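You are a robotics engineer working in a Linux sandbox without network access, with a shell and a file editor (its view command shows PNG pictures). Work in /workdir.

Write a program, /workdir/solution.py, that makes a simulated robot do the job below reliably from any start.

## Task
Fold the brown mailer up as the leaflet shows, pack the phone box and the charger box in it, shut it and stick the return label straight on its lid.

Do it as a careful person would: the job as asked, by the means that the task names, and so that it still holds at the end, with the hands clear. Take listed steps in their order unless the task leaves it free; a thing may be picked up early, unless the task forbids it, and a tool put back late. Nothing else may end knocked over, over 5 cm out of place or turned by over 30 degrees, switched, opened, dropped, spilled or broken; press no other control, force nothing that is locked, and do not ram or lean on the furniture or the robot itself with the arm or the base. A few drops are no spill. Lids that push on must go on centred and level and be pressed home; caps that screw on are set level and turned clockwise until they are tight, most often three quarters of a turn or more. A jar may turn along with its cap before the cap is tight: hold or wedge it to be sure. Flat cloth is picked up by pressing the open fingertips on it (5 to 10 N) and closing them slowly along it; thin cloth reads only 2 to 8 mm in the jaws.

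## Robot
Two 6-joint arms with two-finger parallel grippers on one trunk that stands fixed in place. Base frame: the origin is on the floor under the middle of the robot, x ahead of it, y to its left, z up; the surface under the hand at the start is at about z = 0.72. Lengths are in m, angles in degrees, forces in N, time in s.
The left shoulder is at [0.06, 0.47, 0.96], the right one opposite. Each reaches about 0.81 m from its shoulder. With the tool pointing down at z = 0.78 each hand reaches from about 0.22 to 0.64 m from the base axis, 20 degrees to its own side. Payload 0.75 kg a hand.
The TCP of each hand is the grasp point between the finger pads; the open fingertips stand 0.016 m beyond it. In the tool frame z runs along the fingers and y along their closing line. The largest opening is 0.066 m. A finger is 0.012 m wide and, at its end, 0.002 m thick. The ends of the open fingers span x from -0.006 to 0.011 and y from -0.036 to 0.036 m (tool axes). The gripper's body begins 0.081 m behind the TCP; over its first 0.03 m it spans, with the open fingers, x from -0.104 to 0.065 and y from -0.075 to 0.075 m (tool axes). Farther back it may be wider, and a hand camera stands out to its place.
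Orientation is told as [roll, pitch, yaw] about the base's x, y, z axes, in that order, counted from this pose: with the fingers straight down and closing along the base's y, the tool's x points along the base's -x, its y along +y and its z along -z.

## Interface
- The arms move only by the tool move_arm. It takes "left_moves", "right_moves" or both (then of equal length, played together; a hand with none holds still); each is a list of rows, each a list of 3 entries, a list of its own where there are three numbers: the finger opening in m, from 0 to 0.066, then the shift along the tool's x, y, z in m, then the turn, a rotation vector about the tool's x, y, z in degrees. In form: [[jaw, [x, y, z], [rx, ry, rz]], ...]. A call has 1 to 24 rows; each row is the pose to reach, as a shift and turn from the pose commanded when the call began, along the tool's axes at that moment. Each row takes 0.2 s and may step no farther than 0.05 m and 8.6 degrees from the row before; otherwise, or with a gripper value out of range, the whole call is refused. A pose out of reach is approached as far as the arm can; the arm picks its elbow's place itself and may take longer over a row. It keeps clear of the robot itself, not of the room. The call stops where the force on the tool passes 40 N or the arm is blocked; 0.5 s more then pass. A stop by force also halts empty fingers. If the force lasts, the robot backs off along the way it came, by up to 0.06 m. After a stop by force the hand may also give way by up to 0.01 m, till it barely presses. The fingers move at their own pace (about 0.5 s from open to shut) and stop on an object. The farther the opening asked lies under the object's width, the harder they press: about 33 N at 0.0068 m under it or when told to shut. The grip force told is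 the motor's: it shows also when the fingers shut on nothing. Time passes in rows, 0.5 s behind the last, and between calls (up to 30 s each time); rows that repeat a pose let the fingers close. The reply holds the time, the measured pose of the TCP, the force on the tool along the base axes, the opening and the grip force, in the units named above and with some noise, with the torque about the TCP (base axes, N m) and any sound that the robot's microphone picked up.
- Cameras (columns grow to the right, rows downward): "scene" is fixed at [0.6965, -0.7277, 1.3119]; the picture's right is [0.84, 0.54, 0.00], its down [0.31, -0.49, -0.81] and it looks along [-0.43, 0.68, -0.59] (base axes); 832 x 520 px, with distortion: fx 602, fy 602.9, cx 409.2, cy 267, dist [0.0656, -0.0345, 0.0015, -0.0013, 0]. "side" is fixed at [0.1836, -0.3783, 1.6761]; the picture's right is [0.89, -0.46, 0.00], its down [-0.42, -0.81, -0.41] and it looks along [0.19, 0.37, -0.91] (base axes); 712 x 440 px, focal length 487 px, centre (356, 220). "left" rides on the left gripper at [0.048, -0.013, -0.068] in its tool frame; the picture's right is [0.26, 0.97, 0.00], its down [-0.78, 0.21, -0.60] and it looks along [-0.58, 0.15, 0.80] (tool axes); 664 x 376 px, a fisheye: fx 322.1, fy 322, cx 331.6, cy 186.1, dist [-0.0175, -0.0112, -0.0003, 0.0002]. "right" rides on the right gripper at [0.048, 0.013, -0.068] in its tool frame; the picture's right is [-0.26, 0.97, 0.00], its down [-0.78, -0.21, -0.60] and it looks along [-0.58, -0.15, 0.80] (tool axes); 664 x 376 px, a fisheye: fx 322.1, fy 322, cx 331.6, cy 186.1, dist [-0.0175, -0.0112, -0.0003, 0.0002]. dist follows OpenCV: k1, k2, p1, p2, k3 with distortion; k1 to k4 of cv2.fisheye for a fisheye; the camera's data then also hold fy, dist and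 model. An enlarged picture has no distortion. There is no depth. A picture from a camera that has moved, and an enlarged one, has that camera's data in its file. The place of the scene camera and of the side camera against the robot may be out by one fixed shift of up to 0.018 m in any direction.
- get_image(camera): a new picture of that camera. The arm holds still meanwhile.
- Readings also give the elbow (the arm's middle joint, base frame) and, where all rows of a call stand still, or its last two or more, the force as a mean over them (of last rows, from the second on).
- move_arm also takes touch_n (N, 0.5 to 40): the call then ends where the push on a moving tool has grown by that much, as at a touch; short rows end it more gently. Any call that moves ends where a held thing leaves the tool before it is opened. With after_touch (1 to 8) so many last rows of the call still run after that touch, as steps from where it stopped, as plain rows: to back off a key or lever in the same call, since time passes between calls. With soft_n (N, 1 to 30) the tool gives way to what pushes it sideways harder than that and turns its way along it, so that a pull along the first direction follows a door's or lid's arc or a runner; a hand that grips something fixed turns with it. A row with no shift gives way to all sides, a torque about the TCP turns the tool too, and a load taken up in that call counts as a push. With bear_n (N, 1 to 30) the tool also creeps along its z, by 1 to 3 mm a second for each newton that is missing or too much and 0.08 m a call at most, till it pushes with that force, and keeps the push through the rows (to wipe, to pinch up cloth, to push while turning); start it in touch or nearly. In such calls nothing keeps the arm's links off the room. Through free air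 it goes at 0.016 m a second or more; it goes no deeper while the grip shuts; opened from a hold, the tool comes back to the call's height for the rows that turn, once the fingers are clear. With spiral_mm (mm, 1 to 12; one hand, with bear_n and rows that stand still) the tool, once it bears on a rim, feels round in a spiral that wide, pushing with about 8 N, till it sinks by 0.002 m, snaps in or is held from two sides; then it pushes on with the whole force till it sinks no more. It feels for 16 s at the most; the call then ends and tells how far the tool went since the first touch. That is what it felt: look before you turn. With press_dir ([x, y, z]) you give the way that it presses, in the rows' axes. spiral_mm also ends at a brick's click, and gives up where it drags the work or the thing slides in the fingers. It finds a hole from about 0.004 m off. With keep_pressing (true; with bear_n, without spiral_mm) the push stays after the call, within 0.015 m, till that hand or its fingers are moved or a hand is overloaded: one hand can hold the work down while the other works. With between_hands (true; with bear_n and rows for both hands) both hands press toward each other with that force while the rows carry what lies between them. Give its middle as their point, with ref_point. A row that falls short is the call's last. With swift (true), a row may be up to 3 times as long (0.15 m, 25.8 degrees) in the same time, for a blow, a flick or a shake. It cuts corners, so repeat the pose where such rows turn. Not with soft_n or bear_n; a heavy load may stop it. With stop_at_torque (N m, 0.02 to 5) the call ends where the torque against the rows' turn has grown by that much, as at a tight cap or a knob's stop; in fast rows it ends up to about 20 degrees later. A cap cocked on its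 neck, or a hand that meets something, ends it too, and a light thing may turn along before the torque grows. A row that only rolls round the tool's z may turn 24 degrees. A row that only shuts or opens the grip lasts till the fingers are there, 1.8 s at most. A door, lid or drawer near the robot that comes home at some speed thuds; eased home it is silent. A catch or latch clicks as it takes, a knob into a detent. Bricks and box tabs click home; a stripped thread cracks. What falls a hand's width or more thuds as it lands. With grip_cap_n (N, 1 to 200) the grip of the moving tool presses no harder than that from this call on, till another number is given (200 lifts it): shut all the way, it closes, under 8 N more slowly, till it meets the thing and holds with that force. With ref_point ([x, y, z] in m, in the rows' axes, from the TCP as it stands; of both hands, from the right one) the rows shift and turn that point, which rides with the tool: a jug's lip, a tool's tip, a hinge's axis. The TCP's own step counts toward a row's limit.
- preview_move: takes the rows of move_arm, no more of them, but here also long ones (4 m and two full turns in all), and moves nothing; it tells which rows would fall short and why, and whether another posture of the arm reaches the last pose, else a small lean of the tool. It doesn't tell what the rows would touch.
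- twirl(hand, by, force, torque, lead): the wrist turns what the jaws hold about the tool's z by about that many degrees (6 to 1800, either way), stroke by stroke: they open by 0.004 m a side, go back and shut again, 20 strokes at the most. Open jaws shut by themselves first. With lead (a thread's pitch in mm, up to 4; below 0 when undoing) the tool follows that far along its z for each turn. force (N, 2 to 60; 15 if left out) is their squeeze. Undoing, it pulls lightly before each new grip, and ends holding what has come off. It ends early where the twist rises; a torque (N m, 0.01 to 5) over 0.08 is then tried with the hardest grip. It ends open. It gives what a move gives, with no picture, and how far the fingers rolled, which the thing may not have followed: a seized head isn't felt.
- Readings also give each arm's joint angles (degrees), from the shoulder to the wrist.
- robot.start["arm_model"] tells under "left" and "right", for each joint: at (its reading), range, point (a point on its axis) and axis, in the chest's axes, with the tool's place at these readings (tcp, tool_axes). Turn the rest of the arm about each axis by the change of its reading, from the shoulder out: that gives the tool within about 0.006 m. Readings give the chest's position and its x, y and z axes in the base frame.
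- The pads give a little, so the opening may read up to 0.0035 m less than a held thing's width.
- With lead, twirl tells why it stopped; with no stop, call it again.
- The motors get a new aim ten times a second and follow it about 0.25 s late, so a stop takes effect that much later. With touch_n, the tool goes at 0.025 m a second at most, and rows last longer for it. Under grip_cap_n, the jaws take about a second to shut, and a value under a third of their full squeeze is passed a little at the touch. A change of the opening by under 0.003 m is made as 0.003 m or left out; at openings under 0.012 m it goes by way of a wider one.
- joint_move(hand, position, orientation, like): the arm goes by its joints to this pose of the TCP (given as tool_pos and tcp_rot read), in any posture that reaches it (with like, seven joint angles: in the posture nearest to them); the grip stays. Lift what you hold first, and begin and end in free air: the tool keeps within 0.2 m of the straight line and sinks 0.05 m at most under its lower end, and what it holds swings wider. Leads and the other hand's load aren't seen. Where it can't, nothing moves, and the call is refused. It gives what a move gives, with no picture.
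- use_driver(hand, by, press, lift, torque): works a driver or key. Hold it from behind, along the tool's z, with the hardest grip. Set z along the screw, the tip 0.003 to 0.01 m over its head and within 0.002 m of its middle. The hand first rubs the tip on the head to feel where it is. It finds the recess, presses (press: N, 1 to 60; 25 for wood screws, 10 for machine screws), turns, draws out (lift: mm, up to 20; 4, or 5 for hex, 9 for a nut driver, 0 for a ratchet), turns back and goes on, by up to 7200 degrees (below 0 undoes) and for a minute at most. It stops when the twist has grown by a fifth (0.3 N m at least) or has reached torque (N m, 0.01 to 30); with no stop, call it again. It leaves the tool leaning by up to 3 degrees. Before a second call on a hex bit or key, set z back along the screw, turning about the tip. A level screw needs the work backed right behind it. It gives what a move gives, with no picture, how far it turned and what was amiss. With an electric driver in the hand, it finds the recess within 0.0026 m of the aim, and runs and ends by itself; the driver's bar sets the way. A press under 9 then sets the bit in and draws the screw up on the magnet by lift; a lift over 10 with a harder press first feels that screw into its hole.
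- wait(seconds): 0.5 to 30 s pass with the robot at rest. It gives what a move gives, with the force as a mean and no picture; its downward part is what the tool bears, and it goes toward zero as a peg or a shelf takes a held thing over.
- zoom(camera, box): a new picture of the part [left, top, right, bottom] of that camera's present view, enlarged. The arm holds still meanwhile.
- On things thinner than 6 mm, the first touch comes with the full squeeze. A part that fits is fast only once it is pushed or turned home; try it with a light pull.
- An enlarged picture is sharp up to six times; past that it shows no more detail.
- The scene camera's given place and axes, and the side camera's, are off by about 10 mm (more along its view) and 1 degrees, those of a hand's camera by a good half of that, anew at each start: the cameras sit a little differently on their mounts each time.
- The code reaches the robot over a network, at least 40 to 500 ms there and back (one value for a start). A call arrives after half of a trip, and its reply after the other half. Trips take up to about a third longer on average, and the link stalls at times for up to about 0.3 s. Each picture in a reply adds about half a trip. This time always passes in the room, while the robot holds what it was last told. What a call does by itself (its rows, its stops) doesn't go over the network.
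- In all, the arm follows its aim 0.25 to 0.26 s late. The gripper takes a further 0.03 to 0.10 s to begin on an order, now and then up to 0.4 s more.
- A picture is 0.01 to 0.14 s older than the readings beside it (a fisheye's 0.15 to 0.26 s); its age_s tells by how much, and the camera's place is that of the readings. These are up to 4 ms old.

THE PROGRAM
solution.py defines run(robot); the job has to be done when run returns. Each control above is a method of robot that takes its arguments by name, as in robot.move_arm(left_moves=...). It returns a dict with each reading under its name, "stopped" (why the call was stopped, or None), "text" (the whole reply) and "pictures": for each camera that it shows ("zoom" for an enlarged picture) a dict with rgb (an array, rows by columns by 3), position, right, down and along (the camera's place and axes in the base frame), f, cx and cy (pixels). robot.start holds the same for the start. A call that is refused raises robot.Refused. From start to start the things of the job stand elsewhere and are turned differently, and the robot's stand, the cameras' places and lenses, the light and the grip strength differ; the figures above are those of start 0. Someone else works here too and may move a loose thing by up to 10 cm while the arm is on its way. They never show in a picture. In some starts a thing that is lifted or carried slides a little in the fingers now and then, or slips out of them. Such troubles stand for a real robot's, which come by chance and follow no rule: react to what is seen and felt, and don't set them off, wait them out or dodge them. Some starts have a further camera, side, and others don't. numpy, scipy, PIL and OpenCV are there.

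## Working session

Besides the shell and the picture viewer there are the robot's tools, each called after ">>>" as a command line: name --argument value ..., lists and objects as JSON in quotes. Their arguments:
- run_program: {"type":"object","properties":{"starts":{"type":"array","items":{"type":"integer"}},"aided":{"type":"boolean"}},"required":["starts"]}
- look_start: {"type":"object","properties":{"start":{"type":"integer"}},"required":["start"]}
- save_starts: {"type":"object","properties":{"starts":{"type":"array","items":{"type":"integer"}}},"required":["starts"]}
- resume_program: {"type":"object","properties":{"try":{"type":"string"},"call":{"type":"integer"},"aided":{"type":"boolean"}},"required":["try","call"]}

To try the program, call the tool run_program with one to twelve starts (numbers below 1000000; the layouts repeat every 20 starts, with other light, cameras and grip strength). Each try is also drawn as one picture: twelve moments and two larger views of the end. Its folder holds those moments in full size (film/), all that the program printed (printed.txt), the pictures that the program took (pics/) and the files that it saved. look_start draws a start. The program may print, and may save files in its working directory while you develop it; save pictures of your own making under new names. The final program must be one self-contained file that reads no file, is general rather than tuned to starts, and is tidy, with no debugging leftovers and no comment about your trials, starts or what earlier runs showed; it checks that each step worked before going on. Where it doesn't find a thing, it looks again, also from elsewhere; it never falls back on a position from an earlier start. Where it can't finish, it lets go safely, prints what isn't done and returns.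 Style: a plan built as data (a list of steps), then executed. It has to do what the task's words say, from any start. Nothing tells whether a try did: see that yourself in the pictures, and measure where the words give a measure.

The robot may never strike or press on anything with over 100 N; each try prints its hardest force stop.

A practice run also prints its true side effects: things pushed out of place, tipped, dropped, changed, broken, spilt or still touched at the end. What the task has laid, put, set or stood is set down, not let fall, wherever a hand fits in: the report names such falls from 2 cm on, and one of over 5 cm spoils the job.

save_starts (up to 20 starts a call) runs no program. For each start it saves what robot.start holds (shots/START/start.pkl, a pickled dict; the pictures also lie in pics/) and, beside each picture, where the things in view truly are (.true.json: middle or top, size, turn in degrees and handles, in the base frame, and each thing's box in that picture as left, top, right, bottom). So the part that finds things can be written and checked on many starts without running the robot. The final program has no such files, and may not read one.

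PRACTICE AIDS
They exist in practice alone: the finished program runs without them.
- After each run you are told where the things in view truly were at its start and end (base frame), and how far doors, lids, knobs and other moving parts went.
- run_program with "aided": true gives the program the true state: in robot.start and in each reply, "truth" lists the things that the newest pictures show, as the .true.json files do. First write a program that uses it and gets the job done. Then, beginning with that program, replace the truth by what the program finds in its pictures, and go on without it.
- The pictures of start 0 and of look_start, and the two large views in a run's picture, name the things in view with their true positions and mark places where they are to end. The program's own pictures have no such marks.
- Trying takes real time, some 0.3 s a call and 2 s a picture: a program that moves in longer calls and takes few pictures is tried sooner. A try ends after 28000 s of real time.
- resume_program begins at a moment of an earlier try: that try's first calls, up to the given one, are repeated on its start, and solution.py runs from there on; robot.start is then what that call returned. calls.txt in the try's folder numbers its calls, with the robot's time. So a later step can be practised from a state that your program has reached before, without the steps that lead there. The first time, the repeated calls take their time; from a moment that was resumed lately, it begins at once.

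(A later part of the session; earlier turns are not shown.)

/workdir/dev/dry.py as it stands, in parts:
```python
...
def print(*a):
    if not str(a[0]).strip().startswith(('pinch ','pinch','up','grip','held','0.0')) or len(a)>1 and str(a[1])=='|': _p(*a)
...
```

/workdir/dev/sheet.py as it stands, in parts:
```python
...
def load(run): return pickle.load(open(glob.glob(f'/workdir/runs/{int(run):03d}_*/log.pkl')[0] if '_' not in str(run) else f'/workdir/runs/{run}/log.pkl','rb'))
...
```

>>> run_program --starts '[6,3,17,18,1,2]' --aided true

```text
start 6: the program ran to its end; ended at 1875 s after 899 calls; force stops 0; side effects: none; picture: runs/081_start6/film.png
truly, at the start (base frame, m): brown mailer middle [0.268, 0.11, 0.721], turned -76.0 degrees; phone box middle [0.469, 0.361, 0.729], turned -170.0 degrees; brown mailer inside top [0.272, 0.111, 0.723], turned -76.0 degrees; charger box middle [0.34, 0.324, 0.729], turned -48.0 degrees; return label middle [0.443, -0.177, 0.795], turned -80.0 degrees; brown mailer left lid wing middle [0.408, 0.257, 0.721], turned to 0.0 degrees (shut 90.0, open 0.0); brown mailer left back ear middle [0.321, 0.247, 0.721], turned to 0.0 degrees (shut 90.0, open 0.0); brown mailer left inner wall middle [0.222, 0.298, 0.721], turned to 0.0 degrees (shut 90.0, open 0.0); brown mailer right outer wall middle [0.299, -0.014, 0.721], turned to -0.0 degrees (shut 90.0, open 0.0); brown mailer right wall top middle [0.306, -0.046, 0.721], turned to 0.0 degrees (shut 90.0, open 0.0); brown mailer right inner wall middle [0.314, -0.077, 0.721], turned to 0.0 degrees (shut 90.0, open 0.0); brown mailer left wall top middle [0.229, 0.266, 0.721], turned to 0.0 degrees (shut 90.0, open 0.0); brown mailer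 right front ear middle [0.214, -0.027, 0.721], turned to -0.0 degrees (shut 90.0, open 0.0); brown mailer right back ear middle [0.379, 0.014, 0.721], turned to 0.0 degrees (shut 90.0, open 0.0); brown mailer left outer wall middle [0.237, 0.234, 0.721], turned to -0.0 degrees (shut 90.0, open 0.0); brown mailer front wall middle [0.185, 0.09, 0.721], turned to 0.0 degrees (shut 90.0, open 0.0)
truly, at the end (base frame, m): brown mailer middle [0.391, 0.027, 0.721], turned -86.0 degrees; phone box middle [0.403, 0.028, 0.732], turned 94.0 degrees; charger box middle [0.386, 0.028, 0.75], turned -85.0 degrees; return label middle [0.393, 0.003, 0.78], turned -86.0 degrees; label feeder middle [0.485, -0.17, 0.757], turned -80.0 degrees; brown mailer left wall top middle [0.384, 0.122, 0.78], turned to 90.6 degrees (shut 90.0, open 0.0); brown mailer right wall top middle [0.398, -0.068, 0.78], turned to 93.8 degrees (shut 90.0, open 0.0); silver charging socket middle [0.355, -0.305, 0.722], turned -90.0 degrees; brown mailer left outer wall middle [0.384, 0.126, 0.751], turned to 89.5 degrees (shut 90.0, open 0.0); white display middle [0.425, -0.33, 0.722], turned -90.0 degrees; brown mailer right outer wall middle [0.398, -0.071, 0.751], turned to 89.5 degrees (shut 90.0, open 0.0); brown mailer left lid wing middle [0.385, 0.114, 0.757], turned to 88.9 degrees (shut 90.0, open 0.0); brown mailer left inner wall middle [0.385, 0.118, 0.751], turned to 88.8 degrees (shut 90.0, open 0.0); brown mailer left front ear middle [0.352, 0.12, 0.75], turned to 89.5 degrees (shut 90.0, open 0.0); brown mailer left back ear middle [0.415, 0.124, 0.749], turned to 89.5 degrees (shut 90.0, open 0.0); brown mailer right lid wing middle [0.398, -0.06, 0.756], turned to 88.9 degrees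 (shut 90.0, open 0.0)
truly, parts that move: brown mailer left lid wing turns from 90 (shut) to 0 (open) degrees: 0 at the start, -0.8 to 94.8 on the way, 88.9 at the end; brown mailer left back ear turns from 90 (shut) to 0 (open) degrees: 0 at the start, -29 to 172 on the way, 89.5 at the end; brown mailer left inner wall turns from 90 (shut) to 0 (open) degrees: 0 at the start, 0 to 111.4 on the way, 88.8 at the end; brown mailer right outer wall turns from 90 (shut) to 0 (open) degrees: -0 at the start, -7.8 to 90.4 on the way, 89.5 at the end; brown mailer right wall top turns from 90 (shut) to 0 (open) degrees: 0 at the start, -0.4 to 99 on the way, 93.8 at the end; brown mailer right inner wall turns from 90 (shut) to 0 (open) degrees: 0 at the start, 0 to 108.6 on the way, 85.5 at the end; brown mailer left wall top turns from 90 (shut) to 0 (open) degrees: 0 at the start, -0.4 to 99 on the way, 90.6 at the end; brown mailer right front ear turns from 90 (shut) to 0 (open) degrees: -0 at the start, -27.9 to 168.5 on the way, 89.5 at the end
DONE @ 898
real 976

start 3: the program ran to its end; ended at 1129 s after 582 calls; force stops 4, the hardest at 48 N; side effects: none; picture: runs/081_start3/film.png
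truly, at the start (base frame, m): brown mailer middle [0.291, 0.025, 0.721], turned -67.0 degrees; phone box middle [0.612, 0.268, 0.729], turned 71.0 degrees; brown mailer inside top [0.295, 0.027, 0.723], turned -67.0 degrees; charger box middle [0.291, 0.282, 0.729], turned -110.0 degrees; return label middle [0.421, -0.241, 0.795], turned -73.0 degrees; brown mailer right outer wall middle [0.341, -0.092, 0.721], turned to -0.0 degrees (shut 90.0, open 0.0); brown mailer right wall top middle [0.354, -0.123, 0.721], turned to 0.0 degrees (shut 90.0, open 0.0); brown mailer right inner wall middle [0.367, -0.152, 0.721], turned to 0.0 degrees (shut 90.0, open 0.0); brown mailer right front ear middle [0.26, -0.118, 0.721], turned to -0.0 degrees (shut 90.0, open 0.0); brown mailer left lid wing middle [0.406, 0.192, 0.721], turned to 0.0 degrees (shut 90.0, open 0.0); brown mailer right back ear middle [0.416, -0.052, 0.721], turned to 0.0 degrees (shut 90.0, open 0.0); label feeder middle [0.462, -0.228, 0.757], turned -73.0 degrees; brown mailer left back ear middle [0.322, 0.169, 0.721], turned to 0.0 degrees (shut 90.0, open 0.0); brown mailer tuck flap middle [0.522, 0.124, 0.721], turned to -0.0 degrees (shut 90.0, open 0.0); brown mailer front wall middle [0.212, -0.008, 0.721], turned to 0.0 degrees (shut 90.0, open 0.0); brown mailer lid middle [0.448, 0.092, 0.721], turned to -0.0 degrees (shut 90.0, open 0.0)
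truly, at the end (base frame, m): brown mailer middle [0.416, 0.066, 0.722], turned -85.0 degrees; phone box middle [0.612, 0.268, 0.729], turned 71.0 degrees; brown mailer inside top [0.42, 0.067, 0.723], turned -85.0 degrees; charger box middle [0.298, 0.304, 0.729], turned -101.0 degrees; return label middle [0.421, -0.241, 0.795], turned -73.0 degrees; label feeder middle [0.462, -0.228, 0.757], turned -73.0 degrees; brown mailer right lid wing middle [0.511, -0.035, 0.833], turned to 0.7 degrees (shut 90.0, open 0.0); brown mailer left wall top middle [0.405, 0.202, 0.771], turned to 34.8 degrees (shut 90.0, open 0.0); brown mailer right inner wall middle [0.433, -0.126, 0.727], turned to 11.0 degrees (shut 90.0, open 0.0); brown mailer left lid wing middle [0.493, 0.182, 0.832], turned to -1.1 degrees (shut 90.0, open 0.0); brown mailer left inner wall middle [0.407, 0.178, 0.79], turned to 61.7 degrees (shut 90.0, open 0.0); brown mailer right wall top middle [0.43, -0.094, 0.722], turned to 0.4 degrees (shut 90.0, open 0.0); brown mailer right back ear middle [0.464, -0.029, 0.755], turned to 81.4 degrees (shut 90.0, open 0.0); brown mailer right front ear middle [0.391, -0.032, 0.751], turned to 87.0 degrees (shut 90.0, open 0.0); brown mailer right outer wall middle [0.427, -0.061, 0.722], turned to -0.0 degrees (shut 90.0, open 0.0); brown mailer left outer wall middle [0.406, 0.183, 0.744], turned to 50.6 degrees (shut 90.0, open 0.0)
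truly, parts that move: brown mailer right outer wall turns from 90 (shut) to 0 (open) degrees: -0 at the start, -1.8 to 1.4 on the way, -0 at the end; brown mailer right wall top turns from 90 (shut) to 0 (open) degrees: 0 at the start, -0.5 to 9.4 on the way, 0.4 at the end; brown mailer right inner wall turns from 90 (shut) to 0 (open) degrees: 0 at the start, 0 to 30 on the way, 11 at the end; brown mailer right front ear turns from 90 (shut) to 0 (open) degrees: -0 at the start, -26.2 to 163.5 on the way, 87 at the end; brown mailer left lid wing turns from 90 (shut) to 0 (open) degrees: 0 at the start, -1.2 to 0.1 on the way, -1.1 at the end; brown mailer right back ear turns from 90 (shut) to 0 (open) degrees: 0 at the start, -19.4 to 155 on the way, 81.4 at the end; brown mailer left back ear turns from 90 (shut) to 0 (open) degrees: 0 at the start, -26.5 to 152.7 on the way, 84.3 at the end; brown mailer tuck flap turns from 90 (shut) to 0 (open) degrees: -0 at the start, -1.3 to 0.1 on the way, -1.1 at the end
While trying to roll the left side over: stopped in row 2 (right hand): the force on the tool passed its limit at 40 N (the readings are from after the stop); the commanded pose is now the measured on
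While trying to roll the left side over: stopped in row 7 (left hand): the force on the tool passed its limit at 48 N (the readings are from after the stop); the commanded pose is now the measured one
While trying to roll the left side over: stopped in row 7 (left hand): the force on the tool passed its limit at 44 N (the readings are from after the stop); the commanded pose is now the measured one
While trying to roll the left side over: stopped in row 7 (left hand): the force on the tool passed its limit at 45 N (the readings are from after the stop); the commanded pose is now the measured one
FAILED roll the left side over
real 640

start 17: the program ran to its end; ended at 1315 s after 802 calls; force stops 0; side effects: none; picture: runs/081_start17/film.png
truly, at the start (base frame, m): brown mailer middle [0.313, -0.054, 0.721], turned -59.0 degrees; phone box middle [0.5, 0.194, 0.729], turned -15.0 degrees; brown mailer inside top [0.317, -0.052, 0.723], turned -59.0 degrees; charger box middle [0.374, 0.24, 0.729], turned 17.0 degrees; return label middle [0.381, -0.337, 0.795], turned -67.0 degrees; brown mailer right outer wall middle [0.379, -0.164, 0.722], turned to 0.0 degrees (shut 90.0, open 0.0); brown mailer right wall top middle [0.395, -0.192, 0.722], turned to -0.0 degrees (shut 90.0, open 0.0); brown mailer right inner wall middle [0.412, -0.22, 0.722], turned to -0.0 degrees (shut 90.0, open 0.0); label feeder middle [0.42, -0.32, 0.757], turned -67.0 degrees; brown mailer right front ear middle [0.302, -0.2, 0.721], turned to -0.0 degrees (shut 90.0, open 0.0); brown mailer right back ear middle [0.447, -0.114, 0.722], turned to 0.0 degrees (shut 90.0, open 0.0); brown mailer front wall middle [0.24, -0.097, 0.721], turned to -0.0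 degrees (shut 90.0, open 0.0); brown mailer back wall middle [0.387, -0.01, 0.721], turned to -0.0 degrees (shut 90.0, open 0.0); brown mailer left back ear middle [0.325, 0.093, 0.722], turned to 0.0 degrees (shut 90.0, open 0.0); brown mailer right lid wing middle [0.516, -0.06, 0.721], turned to 0.0 degrees (shut 90.0, open 0.0); brown mailer left lid wing middle [0.405, 0.127, 0.722], turned to 0.0 degrees (shut 90.0, open 0.0)
truly, at the end (base frame, m): brown mailer middle [0.391, -0.017, 0.721], turned -90.0 degrees; phone box middle [0.401, -0.019, 0.732], turned -89.0 degrees; brown mailer inside top [0.395, -0.017, 0.723], turned -90.0 degrees; charger box middle [0.387, -0.015, 0.75], turned -88.0 degrees; return label middle [0.395, -0.054, 0.781], turned -105.0 degrees; label feeder middle [0.42, -0.32, 0.757], turned -67.0 degrees; brown mailer left wall top middle [0.391, 0.078, 0.781], turned to 89.1 degrees (shut 90.0, open 0.0); brown mailer right wall top middle [0.392, -0.112, 0.78], turned to 93.6 degrees (shut 90.0, open 0.0); brown mailer left outer wall middle [0.391, 0.082, 0.751], turned to 89.5 degrees (shut 90.0, open 0.0); brown mailer right outer wall middle [0.392, -0.115, 0.751], turned to 89.5 degrees (shut 90.0, open 0.0); brown mailer left lid wing middle [0.391, 0.071, 0.757], turned to 88.9 degrees (shut 90.0, open 0.0); brown mailer left inner wall middle [0.391, 0.075, 0.752], turned to 90.2 degrees (shut 90.0, open 0.0); brown mailer left front ear middle [0.359, 0.078, 0.75], turned to 89.5 degrees (shut 90.0, open 0.0); brown mailer left back ear middle [0.422, 0.078, 0.749], turned to 89.5 degrees (shut 90.0, open 0.0); brown mailer right lid wing middle [0.392, -0.104, 0.756], turned to 88.9 degrees (shut 90.0, open 0.0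); brown mailer right inner wall middle [0.392, -0.108, 0.751], turned to 85.7 degrees (shut 90.0, open 0.0)
truly, parts that move: brown mailer right outer wall turns from 90 (shut) to 0 (open) degrees: 0 at the start, -5.9 to 90.4 on the way, 89.5 at the end; brown mailer right wall top turns from 90 (shut) to 0 (open) degrees: -0 at the start, -0.3 to 99.8 on the way, 93.6 at the end; brown mailer right inner wall turns from 90 (shut) to 0 (open) degrees: -0 at the start, -0 to 110.3 on the way, 85.7 at the end; brown mailer right front ear turns from 90 (shut) to 0 (open) degrees: -0 at the start, -26.4 to 166.7 on the way, 89.5 at the end; brown mailer right back ear turns from 90 (shut) to 0 (open) degrees: 0 at the start, -22.2 to 151.2 on the way, 89.5 at the end; brown mailer front wall turns from 90 (shut) to 0 (open) degrees: -0 at the start, -0 to 145.8 on the way, 89.2 at the end; brown mailer back wall turns from 90 (shut) to 0 (open) degrees: -0 at the start, -0 to 91.3 on the way, 91.2 at the end; brown mailer left back ear turns from 90 (shut) to 0 (open) degrees: 0 at the start, -28.2 to 151.9 on the way, 89.5 at the end
The label lies 14 degrees askew.
DONE @ 802
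real 813

start 18: the program ran to its end; ended at 1145 s after 772 calls; force stops 0; side effects: pa charger on the floor; picture: runs/081_start18/film.png
truly, at the start (base frame, m): brown mailer middle [0.306, -0.139, 0.721], turned -88.0 degrees; phone box middle [0.481, 0.152, 0.729], turned 87.0 degrees; brown mailer inside top [0.31, -0.139, 0.723], turned -88.0 degrees; charger box middle [0.335, 0.189, 0.729], turned -64.0 degrees; return label middle [0.397, -0.373, 0.795], turned -86.0 degrees; label feeder middle [0.44, -0.37, 0.757], turned -86.0 degrees; brown mailer right back ear middle [0.395, -0.256, 0.721], turned to 0.0 degrees (shut 90.0, open 0.0); brown mailer right wall top middle [0.311, -0.3, 0.721], turned to 0.0 degrees (shut 90.0, open 0.0); brown mailer right outer wall middle [0.31, -0.267, 0.721], turned to -0.0 degrees (shut 90.0, open 0.0); brown mailer right inner wall middle [0.312, -0.332, 0.721], turned to 0.0 degrees (shut 90.0, open 0.0); brown mailer left inner wall middle [0.3, 0.054, 0.721], turned to 0.0 degrees (shut 90.0, open 0.0); brown mailer left wall top middle [0.301, 0.021, 0.721], turned to 0.0 degrees (shut 90.0, open 0.0); brown mailer right lid wing middle [0.481, -0.243, 0.721], turned to 0.0 degrees (shut 90.0, open 0.0); brown mailer left outer wall middle [0.302, -0.011, 0.721], turned to -0.0 degrees (shut 90.0, open 0.0); brown mailer left back ear middle [0.387, -0.017, 0.721], turned to 0.0 degrees (shut 90.0, open 0.0); brown mailer right front ear middle [0.225, -0.262, 0.721], turned to -0.0 degrees (shut 90.0, open 0.0)
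truly, at the end (base frame, m): brown mailer middle [0.378, -0.017, 0.721], turned -82.0 degrees; phone box middle [0.389, -0.014, 0.732], turned 97.0 degrees; brown mailer inside top [0.382, -0.016, 0.723], turned -82.0 degrees; charger box middle [0.552, 0.505, 0.02], turned -136.0 degrees; return label middle [0.397, -0.373, 0.795], turned -86.0 degrees; brown mailer left lid wing middle [0.424, 0.099, 0.836], turned to -1.1 degrees (shut 90.0, open 0.0); brown mailer right lid wing middle [0.453, -0.116, 0.836], turned to 0.1 degrees (shut 90.0, open 0.0); label feeder middle [0.44, -0.37, 0.757], turned -86.0 degrees; brown mailer left wall top middle [0.365, 0.077, 0.781], turned to 90.3 degrees (shut 90.0, open 0.0); brown mailer right wall top middle [0.391, -0.111, 0.781], turned to 88.9 degrees (shut 90.0, open 0.0); brown mailer left outer wall middle [0.365, 0.081, 0.751], turned to 89.5 degrees (shut 90.0, open 0.0); brown mailer right outer wall middle [0.392, -0.114, 0.751], turned to 89.5 degrees (shut 90.0, open 0.0); brown mailer left inner wall middle [0.366, 0.074, 0.751], turned to 89.0 degrees (shut 90.0, open 0.0); brown mailer left front ear middle [0.334, 0.073, 0.75], turned to 89.5 degrees (shut 90.0, open 0.0); brown mailer left back ear middle [0.397, 0.082, 0.75], turned to 89.5 degrees (shut 90.0, open 0.0); brown mailer right inner wall middle [0.391, -0.107, 0.752], turned to 90.4 degrees (shut 90.0, open 0.0)
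truly, parts that move: brown mailer right back ear turns from 90 (shut) to 0 (open) degrees: 0 at the start, -27.2 to 150.7 on the way, 89.5 at the end; brown mailer right wall top turns from 90 (shut) to 0 (open) degrees: 0 at the start, -0.1 to 98.6 on the way, 88.9 at the end; brown mailer right outer wall turns from 90 (shut) to 0 (open) degrees: -0 at the start, -0.2 to 90.4 on the way, 89.5 at the end; brown mailer right inner wall turns from 90 (shut) to 0 (open) degrees: 0 at the start, 0 to 109.7 on the way, 90.4 at the end; brown mailer left inner wall turns from 90 (shut) to 0 (open) degrees: 0 at the start, -0.1 to 111.1 on the way, 89 at the end; brown mailer left wall top turns from 90 (shut) to 0 (open) degrees: 0 at the start, -0.8 to 98.1 on the way, 90.3 at the end; brown mailer right lid wing turns from 90 (shut) to 0 (open) degrees: 0 at the start, 0 to 0.1 on the way, 0.1 at the end; brown mailer left outer wall turns from 90 (shut) to 0 (open) degrees: -0 at the start, -4.5 to 90.5 on the way, 89.5 at the end
While trying to pack the charger box: the charger is not to be seen
While trying to pack the charger box: the charger is not to be seen
While trying to pack the charger box: the charger is not to be seen
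While trying to pack the charger box: the charger is not to be seen
FAILED pack the charger box
real 692

start 1: the program ran to its end; ended at 1400 s after 877 calls; force stops 0; side effects: none; picture: runs/081_start1/film.png
truly, at the start (base frame, m): brown mailer middle [0.282, -0.057, 0.721], turned -65.0 degrees; phone box middle [0.543, 0.197, 0.729], turned -96.0 degrees; brown mailer inside top [0.286, -0.055, 0.723], turned -65.0 degrees; charger box middle [0.353, 0.224, 0.729], turned -21.0 degrees; return label middle [0.373, -0.357, 0.795], turned -66.0 degrees; label feeder middle [0.412, -0.34, 0.757], turned -66.0 degrees; brown mailer right inner wall middle [0.363, -0.233, 0.721], turned to 0.0 degrees (shut 90.0, open 0.0); brown mailer right wall top middle [0.349, -0.203, 0.721], turned to 0.0 degrees (shut 90.0, open 0.0); brown mailer right back ear middle [0.409, -0.131, 0.721], turned to 0.0 degrees (shut 90.0, open 0.0); brown mailer right outer wall middle [0.336, -0.173, 0.721], turned to -0.0 degrees (shut 90.0, open 0.0); brown mailer left back ear middle [0.309, 0.087, 0.721], turned to 0.0 degrees (shut 90.0, open 0.0); brown mailer left lid wing middle [0.392, 0.113, 0.721], turned to 0.0 degrees (shut 90.0, open 0.0); brown mailer right lid wing middle [0.483, -0.084, 0.721], turned to 0.0 degrees (shut 90.0, open 0.0); brown mailer left outer wall middle [0.228, 0.059, 0.721], turned to -0.0 degrees (shut 90.0, open 0.0); brown mailer left wall top middle [0.215, 0.089, 0.721], turned to 0.0 degrees (shut 90.0, open 0.0); brown mailer left inner wall middle [0.201, 0.118, 0.721], turned to 0.0 degrees (shut 90.0, open 0.0)
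truly, at the end (base frame, m): brown mailer middle [0.385, 0.002, 0.721], turned -85.0 degrees; phone box middle [0.396, 0.002, 0.732], turned -86.0 degrees; brown mailer inside top [0.389, 0.002, 0.723], turned -85.0 degrees; charger box middle [0.379, 0.002, 0.75], turned -85.0 degrees; return label middle [0.39, -0.022, 0.78], turned -85.0 degrees; label feeder middle [0.412, -0.34, 0.757], turned -66.0 degrees; brown mailer left wall top middle [0.377, 0.097, 0.78], turned to 92.2 degrees (shut 90.0, open 0.0); brown mailer right wall top middle [0.393, -0.093, 0.78], turned to 94.4 degrees (shut 90.0, open 0.0); brown mailer left outer wall middle [0.376, 0.1, 0.751], turned to 89.5 degrees (shut 90.0, open 0.0); brown mailer right outer wall middle [0.393, -0.096, 0.751], turned to 89.6 degrees (shut 90.0, open 0.0); brown mailer left lid wing middle [0.378, 0.089, 0.757], turned to 88.9 degrees (shut 90.0, open 0.0); brown mailer left inner wall middle [0.377, 0.093, 0.751], turned to 87.1 degrees (shut 90.0, open 0.0); brown mailer right lid wing middle [0.393, -0.085, 0.756], turned to 88.9 degrees (shut 90.0, open 0.0); brown mailer left back ear middle [0.408, 0.1, 0.749], turned to 89.5 degrees (shut 90.0, open 0.0); brown mailer right inner wall middle [0.392, -0.089, 0.751], turned to 84.9 degrees (shut 90.0, open 0.0); brown mailer right front ear middle [0.361, -0.095, 0.75], turned to 89.5 degrees (shut 90.0, open 0.0)
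truly, parts that move: brown mailer right inner wall turns from 90 (shut) to 0 (open) degrees: 0 at the start, 0 to 100.4 on the way, 84.9 at the end; brown mailer right wall top turns from 90 (shut) to 0 (open) degrees: 0 at the start, -0.3 to 99.5 on the way, 94.4 at the end; brown mailer right back ear turns from 90 (shut) to 0 (open) degrees: 0 at the start, -17.5 to 147.1 on the way, 89.5 at the end; brown mailer right outer wall turns from 90 (shut) to 0 (open) degrees: -0 at the start, -2.7 to 90.4 on the way, 89.6 at the end; brown mailer left back ear turns from 90 (shut) to 0 (open) degrees: 0 at the start, -27.6 to 172 on the way, 89.5 at the end; brown mailer left lid wing turns from 90 (shut) to 0 (open) degrees: 0 at the start, -1.2 to 96.1 on the way, 88.9 at the end; brown mailer right lid wing turns from 90 (shut) to 0 (open) degrees: 0 at the start, -0.3 to 94.6 on the way, 88.9 at the end; brown mailer left outer wall turns from 90 (shut) to 0 (open) degrees: -0 at the start, -0.2 to 90.6 on the way, 89.5 at the end
While trying to crease the tuck flap: the left hand does not hold what it should
DONE @ 877
real 821

start 2: the program ran to its end; ended at 1400 s after 852 calls; force stops 0; side effects: none; picture: runs/081_start2/film.png
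truly, at the start (base frame, m): brown mailer middle [0.263, -0.011, 0.721], turned -106.0 degrees; phone box middle [0.521, 0.186, 0.729], turned -61.0 degrees; brown mailer inside top [0.267, -0.012, 0.723], turned -106.0 degrees; charger box middle [0.412, 0.263, 0.729], turned -58.0 degrees; return label middle [0.425, -0.266, 0.795], turned -121.0 degrees; brown mailer left inner wall middle [0.316, 0.174, 0.721], turned to 0.0 degrees (shut 90.0, open 0.0); brown mailer left wall top middle [0.307, 0.143, 0.721], turned to 0.0 degrees (shut 90.0, open 0.0); brown mailer left outer wall middle [0.298, 0.112, 0.721], turned to -0.0 degrees (shut 90.0, open 0.0); brown mailer left back ear middle [0.377, 0.081, 0.721], turned to 0.0 degrees (shut 90.0, open 0.0); brown mailer right back ear middle [0.311, -0.15, 0.721], turned to 0.0 degrees (shut 90.0, open 0.0); brown mailer right lid wing middle [0.397, -0.163, 0.721], turned to 0.0 degrees (shut 90.0, open 0.0); brown mailer back wall middle [0.346, -0.035, 0.721], turned to -0.0 degrees (shut 90.0, open 0.0); brown mailer left front ear middle [0.214, 0.127, 0.721], turned to -0.0 degrees (shut 90.0, open 0.0); brown mailer right outer wall middle [0.227, -0.134, 0.721], turned to -0.0 degrees (shut 90.0, open 0.0); brown mailer lid middle [0.427, -0.058, 0.721], turned to -0.0 degrees (shut 90.0, open 0.0); brown mailer left lid wing middle [0.457, 0.046, 0.721], turned to 0.0 degrees (shut 90.0, open 0.0)
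truly, at the end (base frame, m): brown mailer middle [0.393, 0.003, 0.721], turned -93.0 degrees; phone box middle [0.403, 0.002, 0.732], turned -94.0 degrees; brown mailer inside top [0.397, 0.003, 0.723], turned -93.0 degrees; charger box middle [0.387, 0.005, 0.75], turned -93.0 degrees; return label middle [0.392, -0.023, 0.78], turned -93.0 degrees; label feeder middle [0.462, -0.288, 0.757], turned -121.0 degrees; brown mailer right wall top middle [0.388, -0.092, 0.78], turned to 94.8 degrees (shut 90.0, open 0.0); brown mailer left wall top middle [0.398, 0.098, 0.78], turned to 90.9 degrees (shut 90.0, open 0.0); brown mailer right outer wall middle [0.388, -0.096, 0.751], turned to 89.6 degrees (shut 90.0, open 0.0); brown mailer left outer wall middle [0.398, 0.101, 0.751], turned to 89.5 degrees (shut 90.0, open 0.0); brown mailer right lid wing middle [0.389, -0.085, 0.756], turned to 88.7 degrees (shut 90.0, open 0.0); brown mailer right inner wall middle [0.388, -0.088, 0.751], turned to 84.7 degrees (shut 90.0, open 0.0); brown mailer right back ear middle [0.419, -0.094, 0.749], turned to 89.5 degrees (shut 90.0, open 0.0); brown mailer left lid wing middle [0.398, 0.09, 0.757], turned to 88.9 degrees (shut 90.0, open 0.0); brown mailer left inner wall middle [0.398, 0.094, 0.751], turned to 88.4 degrees (shut 90.0, open 0.0); brown mailer left back ear middle [0.429, 0.096, 0.749], turned to 89.5 degrees (shut 90.0, open 0.0)
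truly, parts that move: brown mailer left inner wall turns from 90 (shut) to 0 (open) degrees: 0 at the start, 0 to 110.8 on the way, 88.4 at the end; brown mailer left wall top turns from 90 (shut) to 0 (open) degrees: 0 at the start, -0.6 to 98.4 on the way, 90.9 at the end; brown mailer left outer wall turns from 90 (shut) to 0 (open) degrees: -0 at the start, -0.1 to 91 on the way, 89.5 at the end; brown mailer left back ear turns from 90 (shut) to 0 (open) degrees: 0 at the start, -28.3 to 167 on the way, 89.5 at the end; brown mailer right back ear turns from 90 (shut) to 0 (open) degrees: 0 at the start, -19.7 to 152.3 on the way, 89.5 at the end; brown mailer right lid wing turns from 90 (shut) to 0 (open) degrees: 0 at the start, -0.8 to 96.4 on the way, 88.7 at the end; brown mailer back wall turns from 90 (shut) to 0 (open) degrees: -0 at the start, -0.4 to 144.7 on the way, 91.1 at the end; brown mailer left front ear turns from 90 (shut) to 0 (open) degrees: -0 at the start, -26.2 to 165.1 on the way, 89.5 at the end
DONE @ 851
real 814
```

```bash
cd /workdir/runs; cat 081_start3/trace.txt | cut -c1-190; echo; tail -32 081_start18/trace.txt | cut -c1-190; echo; tail -22 081_start17/trace.txt | cut -c1-190
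```

```text
0 find the mailer @1
  blank [0.31  0.028 0.367] 0.73
  misses [0.5 0.3 0.4 0.3 0.2 0.6 0.2 0.6 0.6 0.3 0.4 0.5 0.2 0.3 0.3 0.3]
  misses [0.4 0.4 0.4 0.3 0.2 0.6 0.2 0.6 0.5 0.3 0.4 0.6 0.2 0.3 0.3 0.3]
    seen charger [0.288 0.278] -111.0
  90s #18  | moved [0 0] 0 
1 find the boxes and the label @61
    seen label [ 0.416 -0.242] 16.0
    seen phone [0.609 0.263] 71.0
2 raise the front wall @77
  plan 21 opt0 [0.335 0.05 ] -24 tow=2 gap 18 margin 0 lee 7
    seen charger [0.294 0.301] -101.0
  172s #26  | moved [-34 -30] 20 
  plan 22 opt0 [0.33 0.05] -24 tow=1 gap 18 margin 5 lee 5
  221s #28  | moved [-2 -8] 1 
  plan 36 opt0 [0.325 0.044] -23 tow=None gap 8 margin 10 lee 8
  249s #30 front_earL=19 | moved [ 2 -1] 1 
  341s #32 front=86 front_earL=-2 front_earR=-8 | moved [ 0 -1] 0 
3 raise the back wall @191
  plan 10 opt0 [0.33 0.04] -12 tow=0 gap 22 margin 1 lee 7
  376s #34  | moved [0 1] 0 
  plan 10 opt0 [0.33  0.041] -12 tow=None gap 22 margin 1 lee 7
  402s #36 back_earL=16 front_earR=-13 | moved [ 1 -2] 1 
  492s #38 back=86 back_earL=-2 back_earR=-8 | moved [-4  4] 1 
4 loosen the left side @256
  plan 6 opt0 [0.328 0.043] -10 tow=None gap 22 margin 28 lee 25
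   ! 510 row 4 (left hand): the held thing left the tool
  518s #40 innerL=11 | moved [ 1 -2] 0 
5 loosen the right side @272
  plan 14 opt0 [0.365 0.05 ] -12 tow=0 gap 23 margin 7 lee 11
  545s #42  | moved [1 2] 0 
  plan 21 opt0 [0.367 0.052] -12 tow=None gap 18 margin 9 lee 11
  569s #44 innerR=11 | moved [0 2] 0 
6 fold the right ears in @305
  plan 44 opt0 [0.405 0.17 ] 4 tow=0 gap 22 margin 35 lee 4
  604s #46 back=82 | moved [0 0] 0 m0.6
  plan 44 opt0 [0.405 0.17 ] 4 tow=None gap 22 margin 35 lee 4
  668s #48 front_earR=88 back_earR=84 | moved [3 1] 2 
7 fold the left ears in @359
  plan 3 opt0 [0.35 0.03] -8 tow=0 gap 22 margin 24 lee 8
  701s #50  | moved [0 0] 0 
  plan 2 opt0 [0.351 0.03 ] -8 tow=None gap 22 margin 25 lee 8
  759s #52 front_earL=91 back_earL=83 | moved [1 0] -1 
8 roll the left side over @407
  plan 3 opt0 [0.352 0.03 ] -9 tow=None gap 22 margin 25 lee 8
   ! 815 row 2 (right hand):  at 40 N 
While trying to roll the left side over: stopped in row 2 (right hand): the force on the tool passed its limit at 40 N (the readings are from after the stop); the commanded pose is now the m
    at [('roll_side', 1770), ('work', 1667), ('perform', 437)] call 429 t 815 #54
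  844s #58 back=77 outerL=55 topL=-5 innerL=100 innerR=24 | moved [ 45 -31] 70  innerL!61 topL!39
  plan 12 opt0 [0.4 0.1] 0 tow=0 gap 38 margin 82 lee 8
  899s #60 innerR=12 | moved [0 5] 0 m0.9 topL!39 innerL!61
  plan 13 opt0 [0.4   0.105] 0 tow=None gap 39 margin 82 lee 7
    settle 920s [2.1] [3.2]
   ! 954 row 7 (left hand):  at 48 N 
While trying to roll the left side over: stopped in row 7 (left hand): the force on the tool passed its limit at 48 N (the readings are from after the stop); the commanded pose is now the me
    at [('roll_side', 1770), ('work', 1667), ('perform', 437)] call 495 t 954 #62
  974s #64 front_earL=85 topL=13 innerL=82 | moved [  3 -12] 1  topL!35 innerL!62
  plan 12 opt0 [0.403 0.092] 1 tow=None gap 38 margin 85 lee 9
   ! 1034 row 7 (left hand):  at 44 N 
While trying to roll the left side over: stopped in row 7 (left hand): the force on the tool passed its limit at 44 N (the readings are from after the stop); the commanded pose is now the me
    at [('roll_side', 1770), ('work', 1667), ('perform', 437)] call 533 t 1034 #66
  1054s #68 topL=18 innerL=78 | moved [  4 -16] 1  topL!35 innerL!62
  plan 11 opt0 [0.408 0.077] 2 tow=None gap 29 margin 84 lee 9
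   ! 1109 row 7 (left hand):  at 45 N 
While trying to roll the left side over: stopped in row 7 (left hand): the force on the tool passed its limit at 45 N (the readings are from after the stop); the commanded pose is now the me
    at [('roll_side', 1770), ('work', 1667), ('perform', 437)] call 568 t 1109 #70
  1128s #72  | moved [  2 -12] 2  topL!35 innerL!62
FAILED roll the left side over
settles [1.8 1.9 1. ]
real 640

    grasp 0 [ 0.  0. -1.] 58
    settle 987s [8.1] [3.4]
  999s #69  | moved [-4  4] 1 
    in box: phone 0.80 [8. 8.] 97.0
11 pack the charger box @608
  1004s #71  | moved [0 0] 0 
    in box: charger 0.48 [ 7. -0.] -77.7
  plan 6 opt0 [ 0.379 -0.016] 8 tow=None gap 99 margin 5 lee 9
While trying to pack the charger box: the charger is not to be seen
    at [('pack', 1852), ('<lambda>', 1994), ('_', 2033)] call 641 t 1032 #81
  1037s #83  | moved [0 0] 0 
  1040s #85  | moved [1 0] 0 
    in box: charger 0.49 [ 7. -1.] -78.9
  plan 5 opt0 [ 0.379 -0.015] 8 tow=None gap 99 margin 6 lee 9
While trying to pack the charger box: the charger is not to be seen
    at [('pack', 1852), ('<lambda>', 1994), ('_', 2033)] call 682 t 1068 #95
  1073s #97  | moved [0 0] 0 
  1076s #99  | moved [0 0] 0 
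    in box: charger 0.49 [7. 0.] 101.1
  plan 5 opt0 [ 0.379 -0.016] 8 tow=None gap 99 margin 6 lee 9
While trying to pack the charger box: the charger is not to be seen
    at [('pack', 1852), ('<lambda>', 1994), ('_', 2033)] call 723 t 1104 #109
  1109s #111  | moved [0 0] 0 
  1112s #113  | moved [0 0] 0 
    in box: charger 0.49 [6. 0.] -80.7
  plan 5 opt0 [ 0.379 -0.016] 8 tow=None gap 99 margin 6 lee 9
While trying to pack the charger box: the charger is not to be seen
    at [('pack', 1852), ('<lambda>', 1994), ('_', 2033)] call 764 t 1140 #123
  1145s #125  | moved [0 1] 0 
FAILED pack the charger box
settles [1.9 1.9 0.9]
real 692

  1153s #77 lid=46 tuck=59 | moved [1 0] 0 
14 tuck the flap in @695
  1196s #79 lid=80 tuck=91 | moved [0 0] 0 
15 shut the lid @724
  1217s #81 lid=92 tuck=80 | moved [0 0] 0 
16 stick the label on @738
  1221s #83  | moved [0 0] 0 
    in box: stuck label 0.35 [-84.   1.] -74.1
    skew None
  plan 2 opt0 [ 0.387 -0.016] 1 tow=None gap 99 margin 9 lee 12
   ! 1235 right hand out of reach: row 6 (row 6: the arm would meet the robot's body; short by 0.01 m and 0.0 degrees)
   ! 1236 right hand out of reach: row 1 (row 1: the arm would meet the robot's body; short by 0.009 m and 1.0 degrees)
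  1284s #88  | moved [0 0] 0 
    in box: stuck label 0.89 [  5. -37.] 167.6
    skew -13.035070629306006
  1315s #90  | moved [0 0] 0 
    in box: stuck label 0.88 [  5. -37.] -13.0
    skew -13.608028424436839
The label lies 14 degrees askew.
DONE @ 802
settles [1.6 1.7 0.9]
real 813
```

```bash
cd /workdir/runs; cat 081_start18/trace.txt | cut -c1-190 | head -70; cat ../dev/sheet.py ../dev/calls.py
```

```text
0 find the mailer @1
  blank [ 0.314 -0.148  0.   ] 0.81
  misses [0.3 0.7 2.1 0.8 0.4 0.4 0.3 0.2 0.2 0.5 0.6 0.3 0.8 0.3 0.2]
  misses [0.3 0.7 2.1 0.8 0.4 0.3 0.3 0.2 0.1 0.4 0.6 0.3 0.7 0.3 0.2]
    seen charger [0.332 0.195] -63.0
    seen phone [0.48  0.152] 88.0
  82s #18  | moved [0 0] 0 
1 find the boxes and the label @61
    seen label [ 0.4  -0.37] 4.0
2 raise the front wall @69
  plan 50 opt0 [ 0.33 -0.02] -4 tow=2 gap 2 margin 4 lee 17
    ground 100s left 2.9
    seen charger [0.34  0.228] 116.0
    seen phone [0.482 0.177] 94.0
  136s #22  | moved [-4 -5] 2 
  plan 63 opt0 [ 0.326 -0.025] -2 tow=None gap 2 margin 1 lee 16
  159s #24 front_earL=14 | moved [2 0] 1 
  243s #26 front=88 front_earL=0 front_earR=-14 | moved [-2 -2] 0 
3 raise the back wall @142
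  plan 48 opt2 [ 0.325 -0.02 ] -8 tow=0 gap 2 margin 7 lee 10
    seen charger [0.342 0.245] -57.0
  269s #28  | moved [0 3] 0 
  plan 48 opt2 [ 0.326 -0.017] -8 tow=None gap 2 margin 6 lee 10
  293s #30 back_earR=12 | moved [1 3] 0 
  385s #32 back=87 back_earL=-10 back_earR=-6 | moved [ 0 -6] 0 
4 loosen the left side @209
  plan 11 opt0 [ 0.34 -0.03] 4 tow=0 gap 22 margin 10 lee 17
  410s #34  | moved [1 1] 0 
  plan 16 opt0 [ 0.341 -0.029] 4 tow=None gap 19 margin 10 lee 17
    ground 419s left 3.5
  431s #36  | moved [ 1 -8] 1 
  plan 12 opt0 [ 0.342 -0.037] 5 tow=None gap 29 margin 8 lee 16
    ground 442s left 3.1
  455s #38  | moved [ 4 -9] 1 
  plan 26 opt0 [ 0.347 -0.045] 6 tow=None gap 33 margin -1 lee 14
  476s #40 back=83 innerL=10 | moved [ 0 -2] 0 
5 loosen the right side @275
  plan 2 opt0 [ 0.35 -0.03] 0 tow=0 gap 26 margin 6 lee 24
  504s #42  | moved [0 2] -1 
  plan 2 opt0 [ 0.35  -0.027] -1 tow=None gap 32 margin 8 lee 24
  527s #44 innerR=14 | moved [2 2] -1 
6 fold the right ears in @315
  plan 8 opt0 [0.345 0.   ] 20 tow=0 gap 22 margin 13 lee 13
   ! 542 heard: thud
  553s #46  | moved [-1  2] 0 
  plan 8 opt0 [0.344 0.002] 20 tow=None gap 22 margin 12 lee 13
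  610s #48 front_earR=91 back_earR=79 | moved [ 0 -1] 1 
7 fold the left ears in @365
  plan 50 opt0 [ 0.36 -0.04] 8 tow=0 gap 2 margin 6 lee 11
  637s #50  | moved [0 0] 0 
  plan 51 opt0 [ 0.36 -0.04] 8 tow=None gap 4 margin 4 lee 11
   ! 679 left hand out of reach: row 7 (row 7: the arm would meet the robot's body; short by 0.003 m and 0.0 degrees)
   ! 680 left hand out of reach: row 1 (row 1: the arm would meet the robot's body; short by 0.01 m and 2.0 degrees)
   ! 681 left hand out of reach: row 1 (row 1: the arm would meet the robot's body; short by 0.013 m and 2.0 degrees)
  702s #52 front_earL=91 back_earL=92 | moved [ 0 -1] 0 
8 roll the left side over @426
  plan 49 opt0 [ 0.36  -0.041] 8 tow=None gap 4 margin 5 lee 11
   ! 757 heard: click, click
  775s #54 back=88 front_earL=85 back_earL=83 outerL=92 topL=81 innerL=106 | moved [1 2] 0  innerL!96
  797s #56  | moved [0 0] 0  topL!91 innerL!89
9 roll the right side over @479
  plan 8 opt0 [0.34 0.02] -4 tow=0 gap 22 margin 8 lee 9
  829s #58 front_earL=90 back_earL=90 topL=90 innerL=90 | moved [-1 -1] 0 
  plan 8 opt0 [0.339 0.02 ] -4 tow=None gap 22 margin 7 lee 9
   ! 881 heard: click, click
  901s #60 front=93 front_earR=85 outerR=92 topR=99 innerR=88 | moved [-3 -2] 0  topR!82 innerR!97
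  923s #62 back_earR=84 | moved [0 0] 0  topR!89
10 pack the phone box @552
  929s #64 front=89 front_earR=90 back_earR=90 topR=90 | moved [3 1] 0 
  plan 4 opt0 [ 0.385 -0.02 ] 8 tow=0 gap 43 margin 12 lee 7
import sys,pickle,glob,numpy as np,cv2
def load(run): return pickle.load(open(glob.glob(f'/workdir/runs/{int(run):03d}_*/log.pkl')[0] if '_' not in str(run) else f'/workdir/runs/{run}/log.pkl','rb'))
def sheet(ims,cols,w,out='/workdir/pics/t.png'):
    ims=[cv2.resize(i,(w,int(w*ims[0].shape[0]/ims[0].shape[1])),interpolation=cv2.INTER_AREA) for i in ims]
    while len(ims)%cols: ims.append(np.zeros_like(ims[0]))
    cv2.imwrite(out,np.vstack([np.hstack(ims[i:i+cols]) for i in range(0,len(ims),cols)])[...,::-1])
if __name__=='__main__':
    L=load(sys.argv[1])
    if len(sys.argv)==2:
        print(' | '.join(f"{i}:{'LR'[e['side']<0]}{'*' if e.get('look') else ''} {e['t']:.0f}" for i,e in enumerate(L)))
    else:
        ims=[]
        for i in eval(sys.argv[4]):
            im=L[i]['c']['rgb'].copy(); cv2.putText(im,f"{i} {'LR'[L[i]['side']<0]} {L[i]['t']:.0f}",(5,25),0,0.8,(255,255,0),2); ims.append(im)
        sheet(ims,int(sys.argv[2]),int(sys.argv[3]))
import sys,pickle,glob,numpy as np
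C=pickle.load(open(glob.glob(f'/workdir/runs/{sys.argv[1]}*/calls.pkl')[0],'rb')); lo,hi=map(float,sys.argv[2:4])
for n,name,tag,kw,r in C:
    if lo<=r['time']<=hi:
        who=''.join(k[0]+str(len(v)) for k,v in kw.items() if k.endswith('moves')) or name[0]+kw.get('hand',' ')[0]
        print(n,f"{r['time']:.0f}",who,*[f"{h[0]}{(np.array(r[h+'_tool_pos'])*1e3-[0,0,720]).round().astype(int)}F{np.round(r[h+'_contact_force']).astype(int)}w{r[h+'_gripper_width']*1e3:.0f}/{r[h+'_grasp_force']:.0f}" for h in('left','right')],(r['stopped'] or '')[11:45])
```

View /workdir/runs/081_start18/film.png

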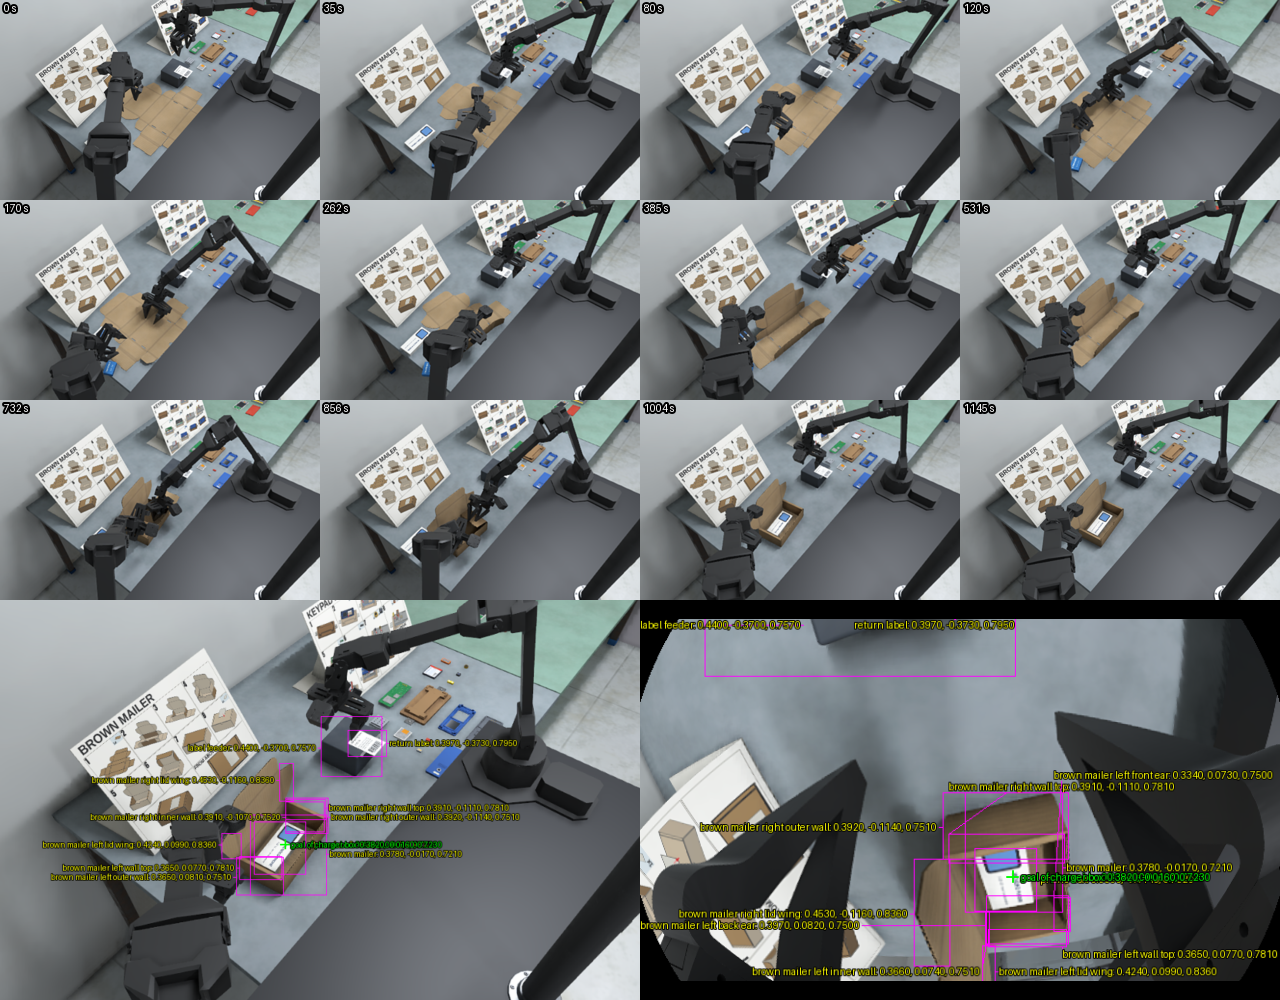

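```bash
cd /workdir; cat > /tmp/l.py <<'EOF'
import json,glob,numpy as np
for s in range(20):
    T={}
    for f in glob.glob(f'/workdir/shots/{s}/pics/*.true.json')+glob.glob(f'/workdir/shots/{s}/*.true.json'):
        d=json.load(open(f)); d=d if isinstance(d,list) else d.get('things',d)
        for t in d: T[t['name']]=t
    P={k:(t.get('middle') or t.get('top')) for k,t in T.items()}
    oth={k:v for k,v in P.items() if not k.startswith('brown mailer') and k not in('phone box','charger box','return label','label feeder') and v}
    near=sorted([(v[1],v[0],k) for k,v in oth.items() if v[1]<0])[-2:]
    g=lambda k:np.round(P[k][:2],2) if k in P else None
    print(s,g('brown mailer'),'ph',g('phone box'),'ch',g('charger box'),'lab',g('return label'),[(k[:14],round(x,2),round(y,2)) for y,x,k in near],[(k[:14],np.round(v[:2],2).tolist()) for k,v in oth.items() if v[1]>-0.1][:2])
EOF
python3 /tmp/l.py; cat dev/dry.py | head -60
```

```text
"dry run of the steps with a perfect robot; reports what the hands would touch"
import sys
for f in('base','model','paths','steps'): exec(open(f+'.py').read())
src=open('chk.py').read(); exec(src[src.index('def slab'):src.index('def tool_T')])
def look(*a,**k): pass
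def follow(b): pass
def stack():
    f=sys._getframe(1)
    while f: yield f.f_code.co_name,f.f_lineno; f=f.f_back
class Dry:
    def __init__(s,X=0.338,Y=0.05,yaw=0):
        s.B=pose([X,Y,TABLE],rz(rad(yaw))); s.ang={}; s.h={n:Hand(n) for n in SIDE}; s.way=None; s.seen={}; s.t=0
        for n,h in s.h.items(): h.goal=pose([0.33,0.32*h.g+0.02,1.0],R0); h.qc=h.q=best_q0(h,h.goal); h.jaw=h.width=0.066; h.grip=0; h.bad=False; h.read=h.goal
    jmove=Bot.jmove
    class r: wait=lambda seconds:0
    def settle(s,*a,**k): pass
    def take(s,*a): pass
    def swing(s,n,T,flip): h=s.h[n]; h.qc=h.q=best_q(h,T,flip); h.goal=h.read=T; s.note('swing q',1e9)
    def note(s,k,d):
        if d>=6: return
        st=[f'{f}:{l}' for f,l in stack() if f not in('note','move','check','go','<module>','jmove')]
        k=('/'.join(st[::-1]),k); s.seen[k]=min(d,s.seen.get(k,1e9))
    def move(s,left=None,right=None,step=0.03,turn=7,hold=0,**kw):
        if isinstance(left,list) and isinstance(right,list) and len(left)>1:
            way=s.way; a0=dict(s.ang)
            for i in range(max(len(left),len(right))):
                if way: s.way=(way[0],way[1][i:i+1])
                s.move(left[min(i,len(left)-1)],right[min(i,len(right)-1)],step,turn); s.t-=0.8
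                if way: s.ang.update({k.replace('L',t):a for k,a in way[1][i].ang.items() for t in'LR'})
            return
        for n,w in(('left',left),('right',right)):
            if w is None: continue
            h=s.h[n]; ang=dict(s.ang)
            for i,x in enumerate(w if isinstance(w,list) else[w]):
                x=(x if isinstance(x,tuple) else(x,))+(None,); T=h.goal if x[0] is None else x[0]; j=h.jaw if x[1] is None else x[1]; a1=dict(ang)
                if s.way: a1.update({k.replace('L','LR'[h.g<0]):a for k,a in s.way[1][i].ang.items()}); j=s.way[1][i].jaw/1e3
                s.t+=0.2*np.ceil(max(norm(T[:3,3]-h.goal[:3,3])/step,deg(norm(logr(T[:3,:3].T@h.goal[:3,:3])))/turn,1))
                k=int(max(norm(T[:3,3]-h.goal[:3,3])/0.015,deg(norm(logr(T[:3,:3].T@h.goal[:3,:3])))/8))+1
                for t in np.arange(1,k+1)/k: s.check(h,blend(h.goal,T,t),h.jaw+t*(j-h.jaw),{m:ang.get(m,0)+t*(a1[m]-ang.get(m,0)) for m in a1})
                h.goal=h.read=T; h.jaw=h.width=j; ang=a1
        s.t+=0.8+0.2*hold
    def check(s,h,T,jaw,ang):
        free=any(f in('reach','leave','jmove') for f,l in stack())
        q,bad=ik(h.g,T,h.qc)
        if(bad>0 or abs(q[4])<0.15)and not h.bad: s.note(f'{h.name[0]} RANGE {deg(q).round(-1).astype(int)}',0)
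        h.bad=bad>0 or abs(q[4])<0.15
        h.qc=h.q=q; F=frames(s.B,ang); o=s.h['left' if h.g<0 else 'right']; allp=[]
        for n,P in parts(jaw*1e3).items():
            P=P[::2]; Wd=app(T,P/1e3); allp.append(Wd[::4]); fin=n[0]=='f'
            if not fin: s.note(f'{h.name[0]} {n}/table',(Wd[:,2].min()-TABLE)*1e3-12)
            s.note(f'{h.name[0]} {n}/PLATFORM',np.hypot(np.maximum(Wd[:,0]-0.178,0),np.maximum(Wd[:,2]-0.855,0)).min()*1e3)
            if fin and not free: continue
            for k in PANELS:
                L=app(inv(F[k]),Wd)*1e3; L=L[abs(L[:,2])<8]
                if len(L) and not(fin and abs(F[k][2,2])>0.99): s.note(f'{h.name[0]} {n}/{k}',poly_dist(L,PANELS[k][3]).min()+3*fin)
        from scipy.spatial import cKDTree
        d=cKDTree(np.vstack([app(o.goal,P[::6]/1e3) for P in parts(o.jaw*1e3).values()])).query(np.vstack(allp))[0].min()*1e3
        s.note(f'{h.name[0]} HANDS(-15)',d-15)
    def report(s):
        by={}Traceback (most recent call last):
  File "/tmp/l.py", line 11, in <module>
    print(s,g('brown mailer'),'ph',g('phone box'),'ch',g('charger box'),'lab',g('return label'),[(k[:14],round(x,2),round(y,2)) for y,x,k in near],[(k[:14],np.round(v[:2],2).tolist()) for k,v in oth.items() if v[1]>-0.1][:2])
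            ~^^^^^^^^^^^^^^^^
  File "/tmp/l.py", line 10, in <lambda>
    g=lambda k:np.round(P[k][:2],2) if k in P else None
                        ~~~~^^^^
TypeError: 'NoneType' object is not subscriptable
```

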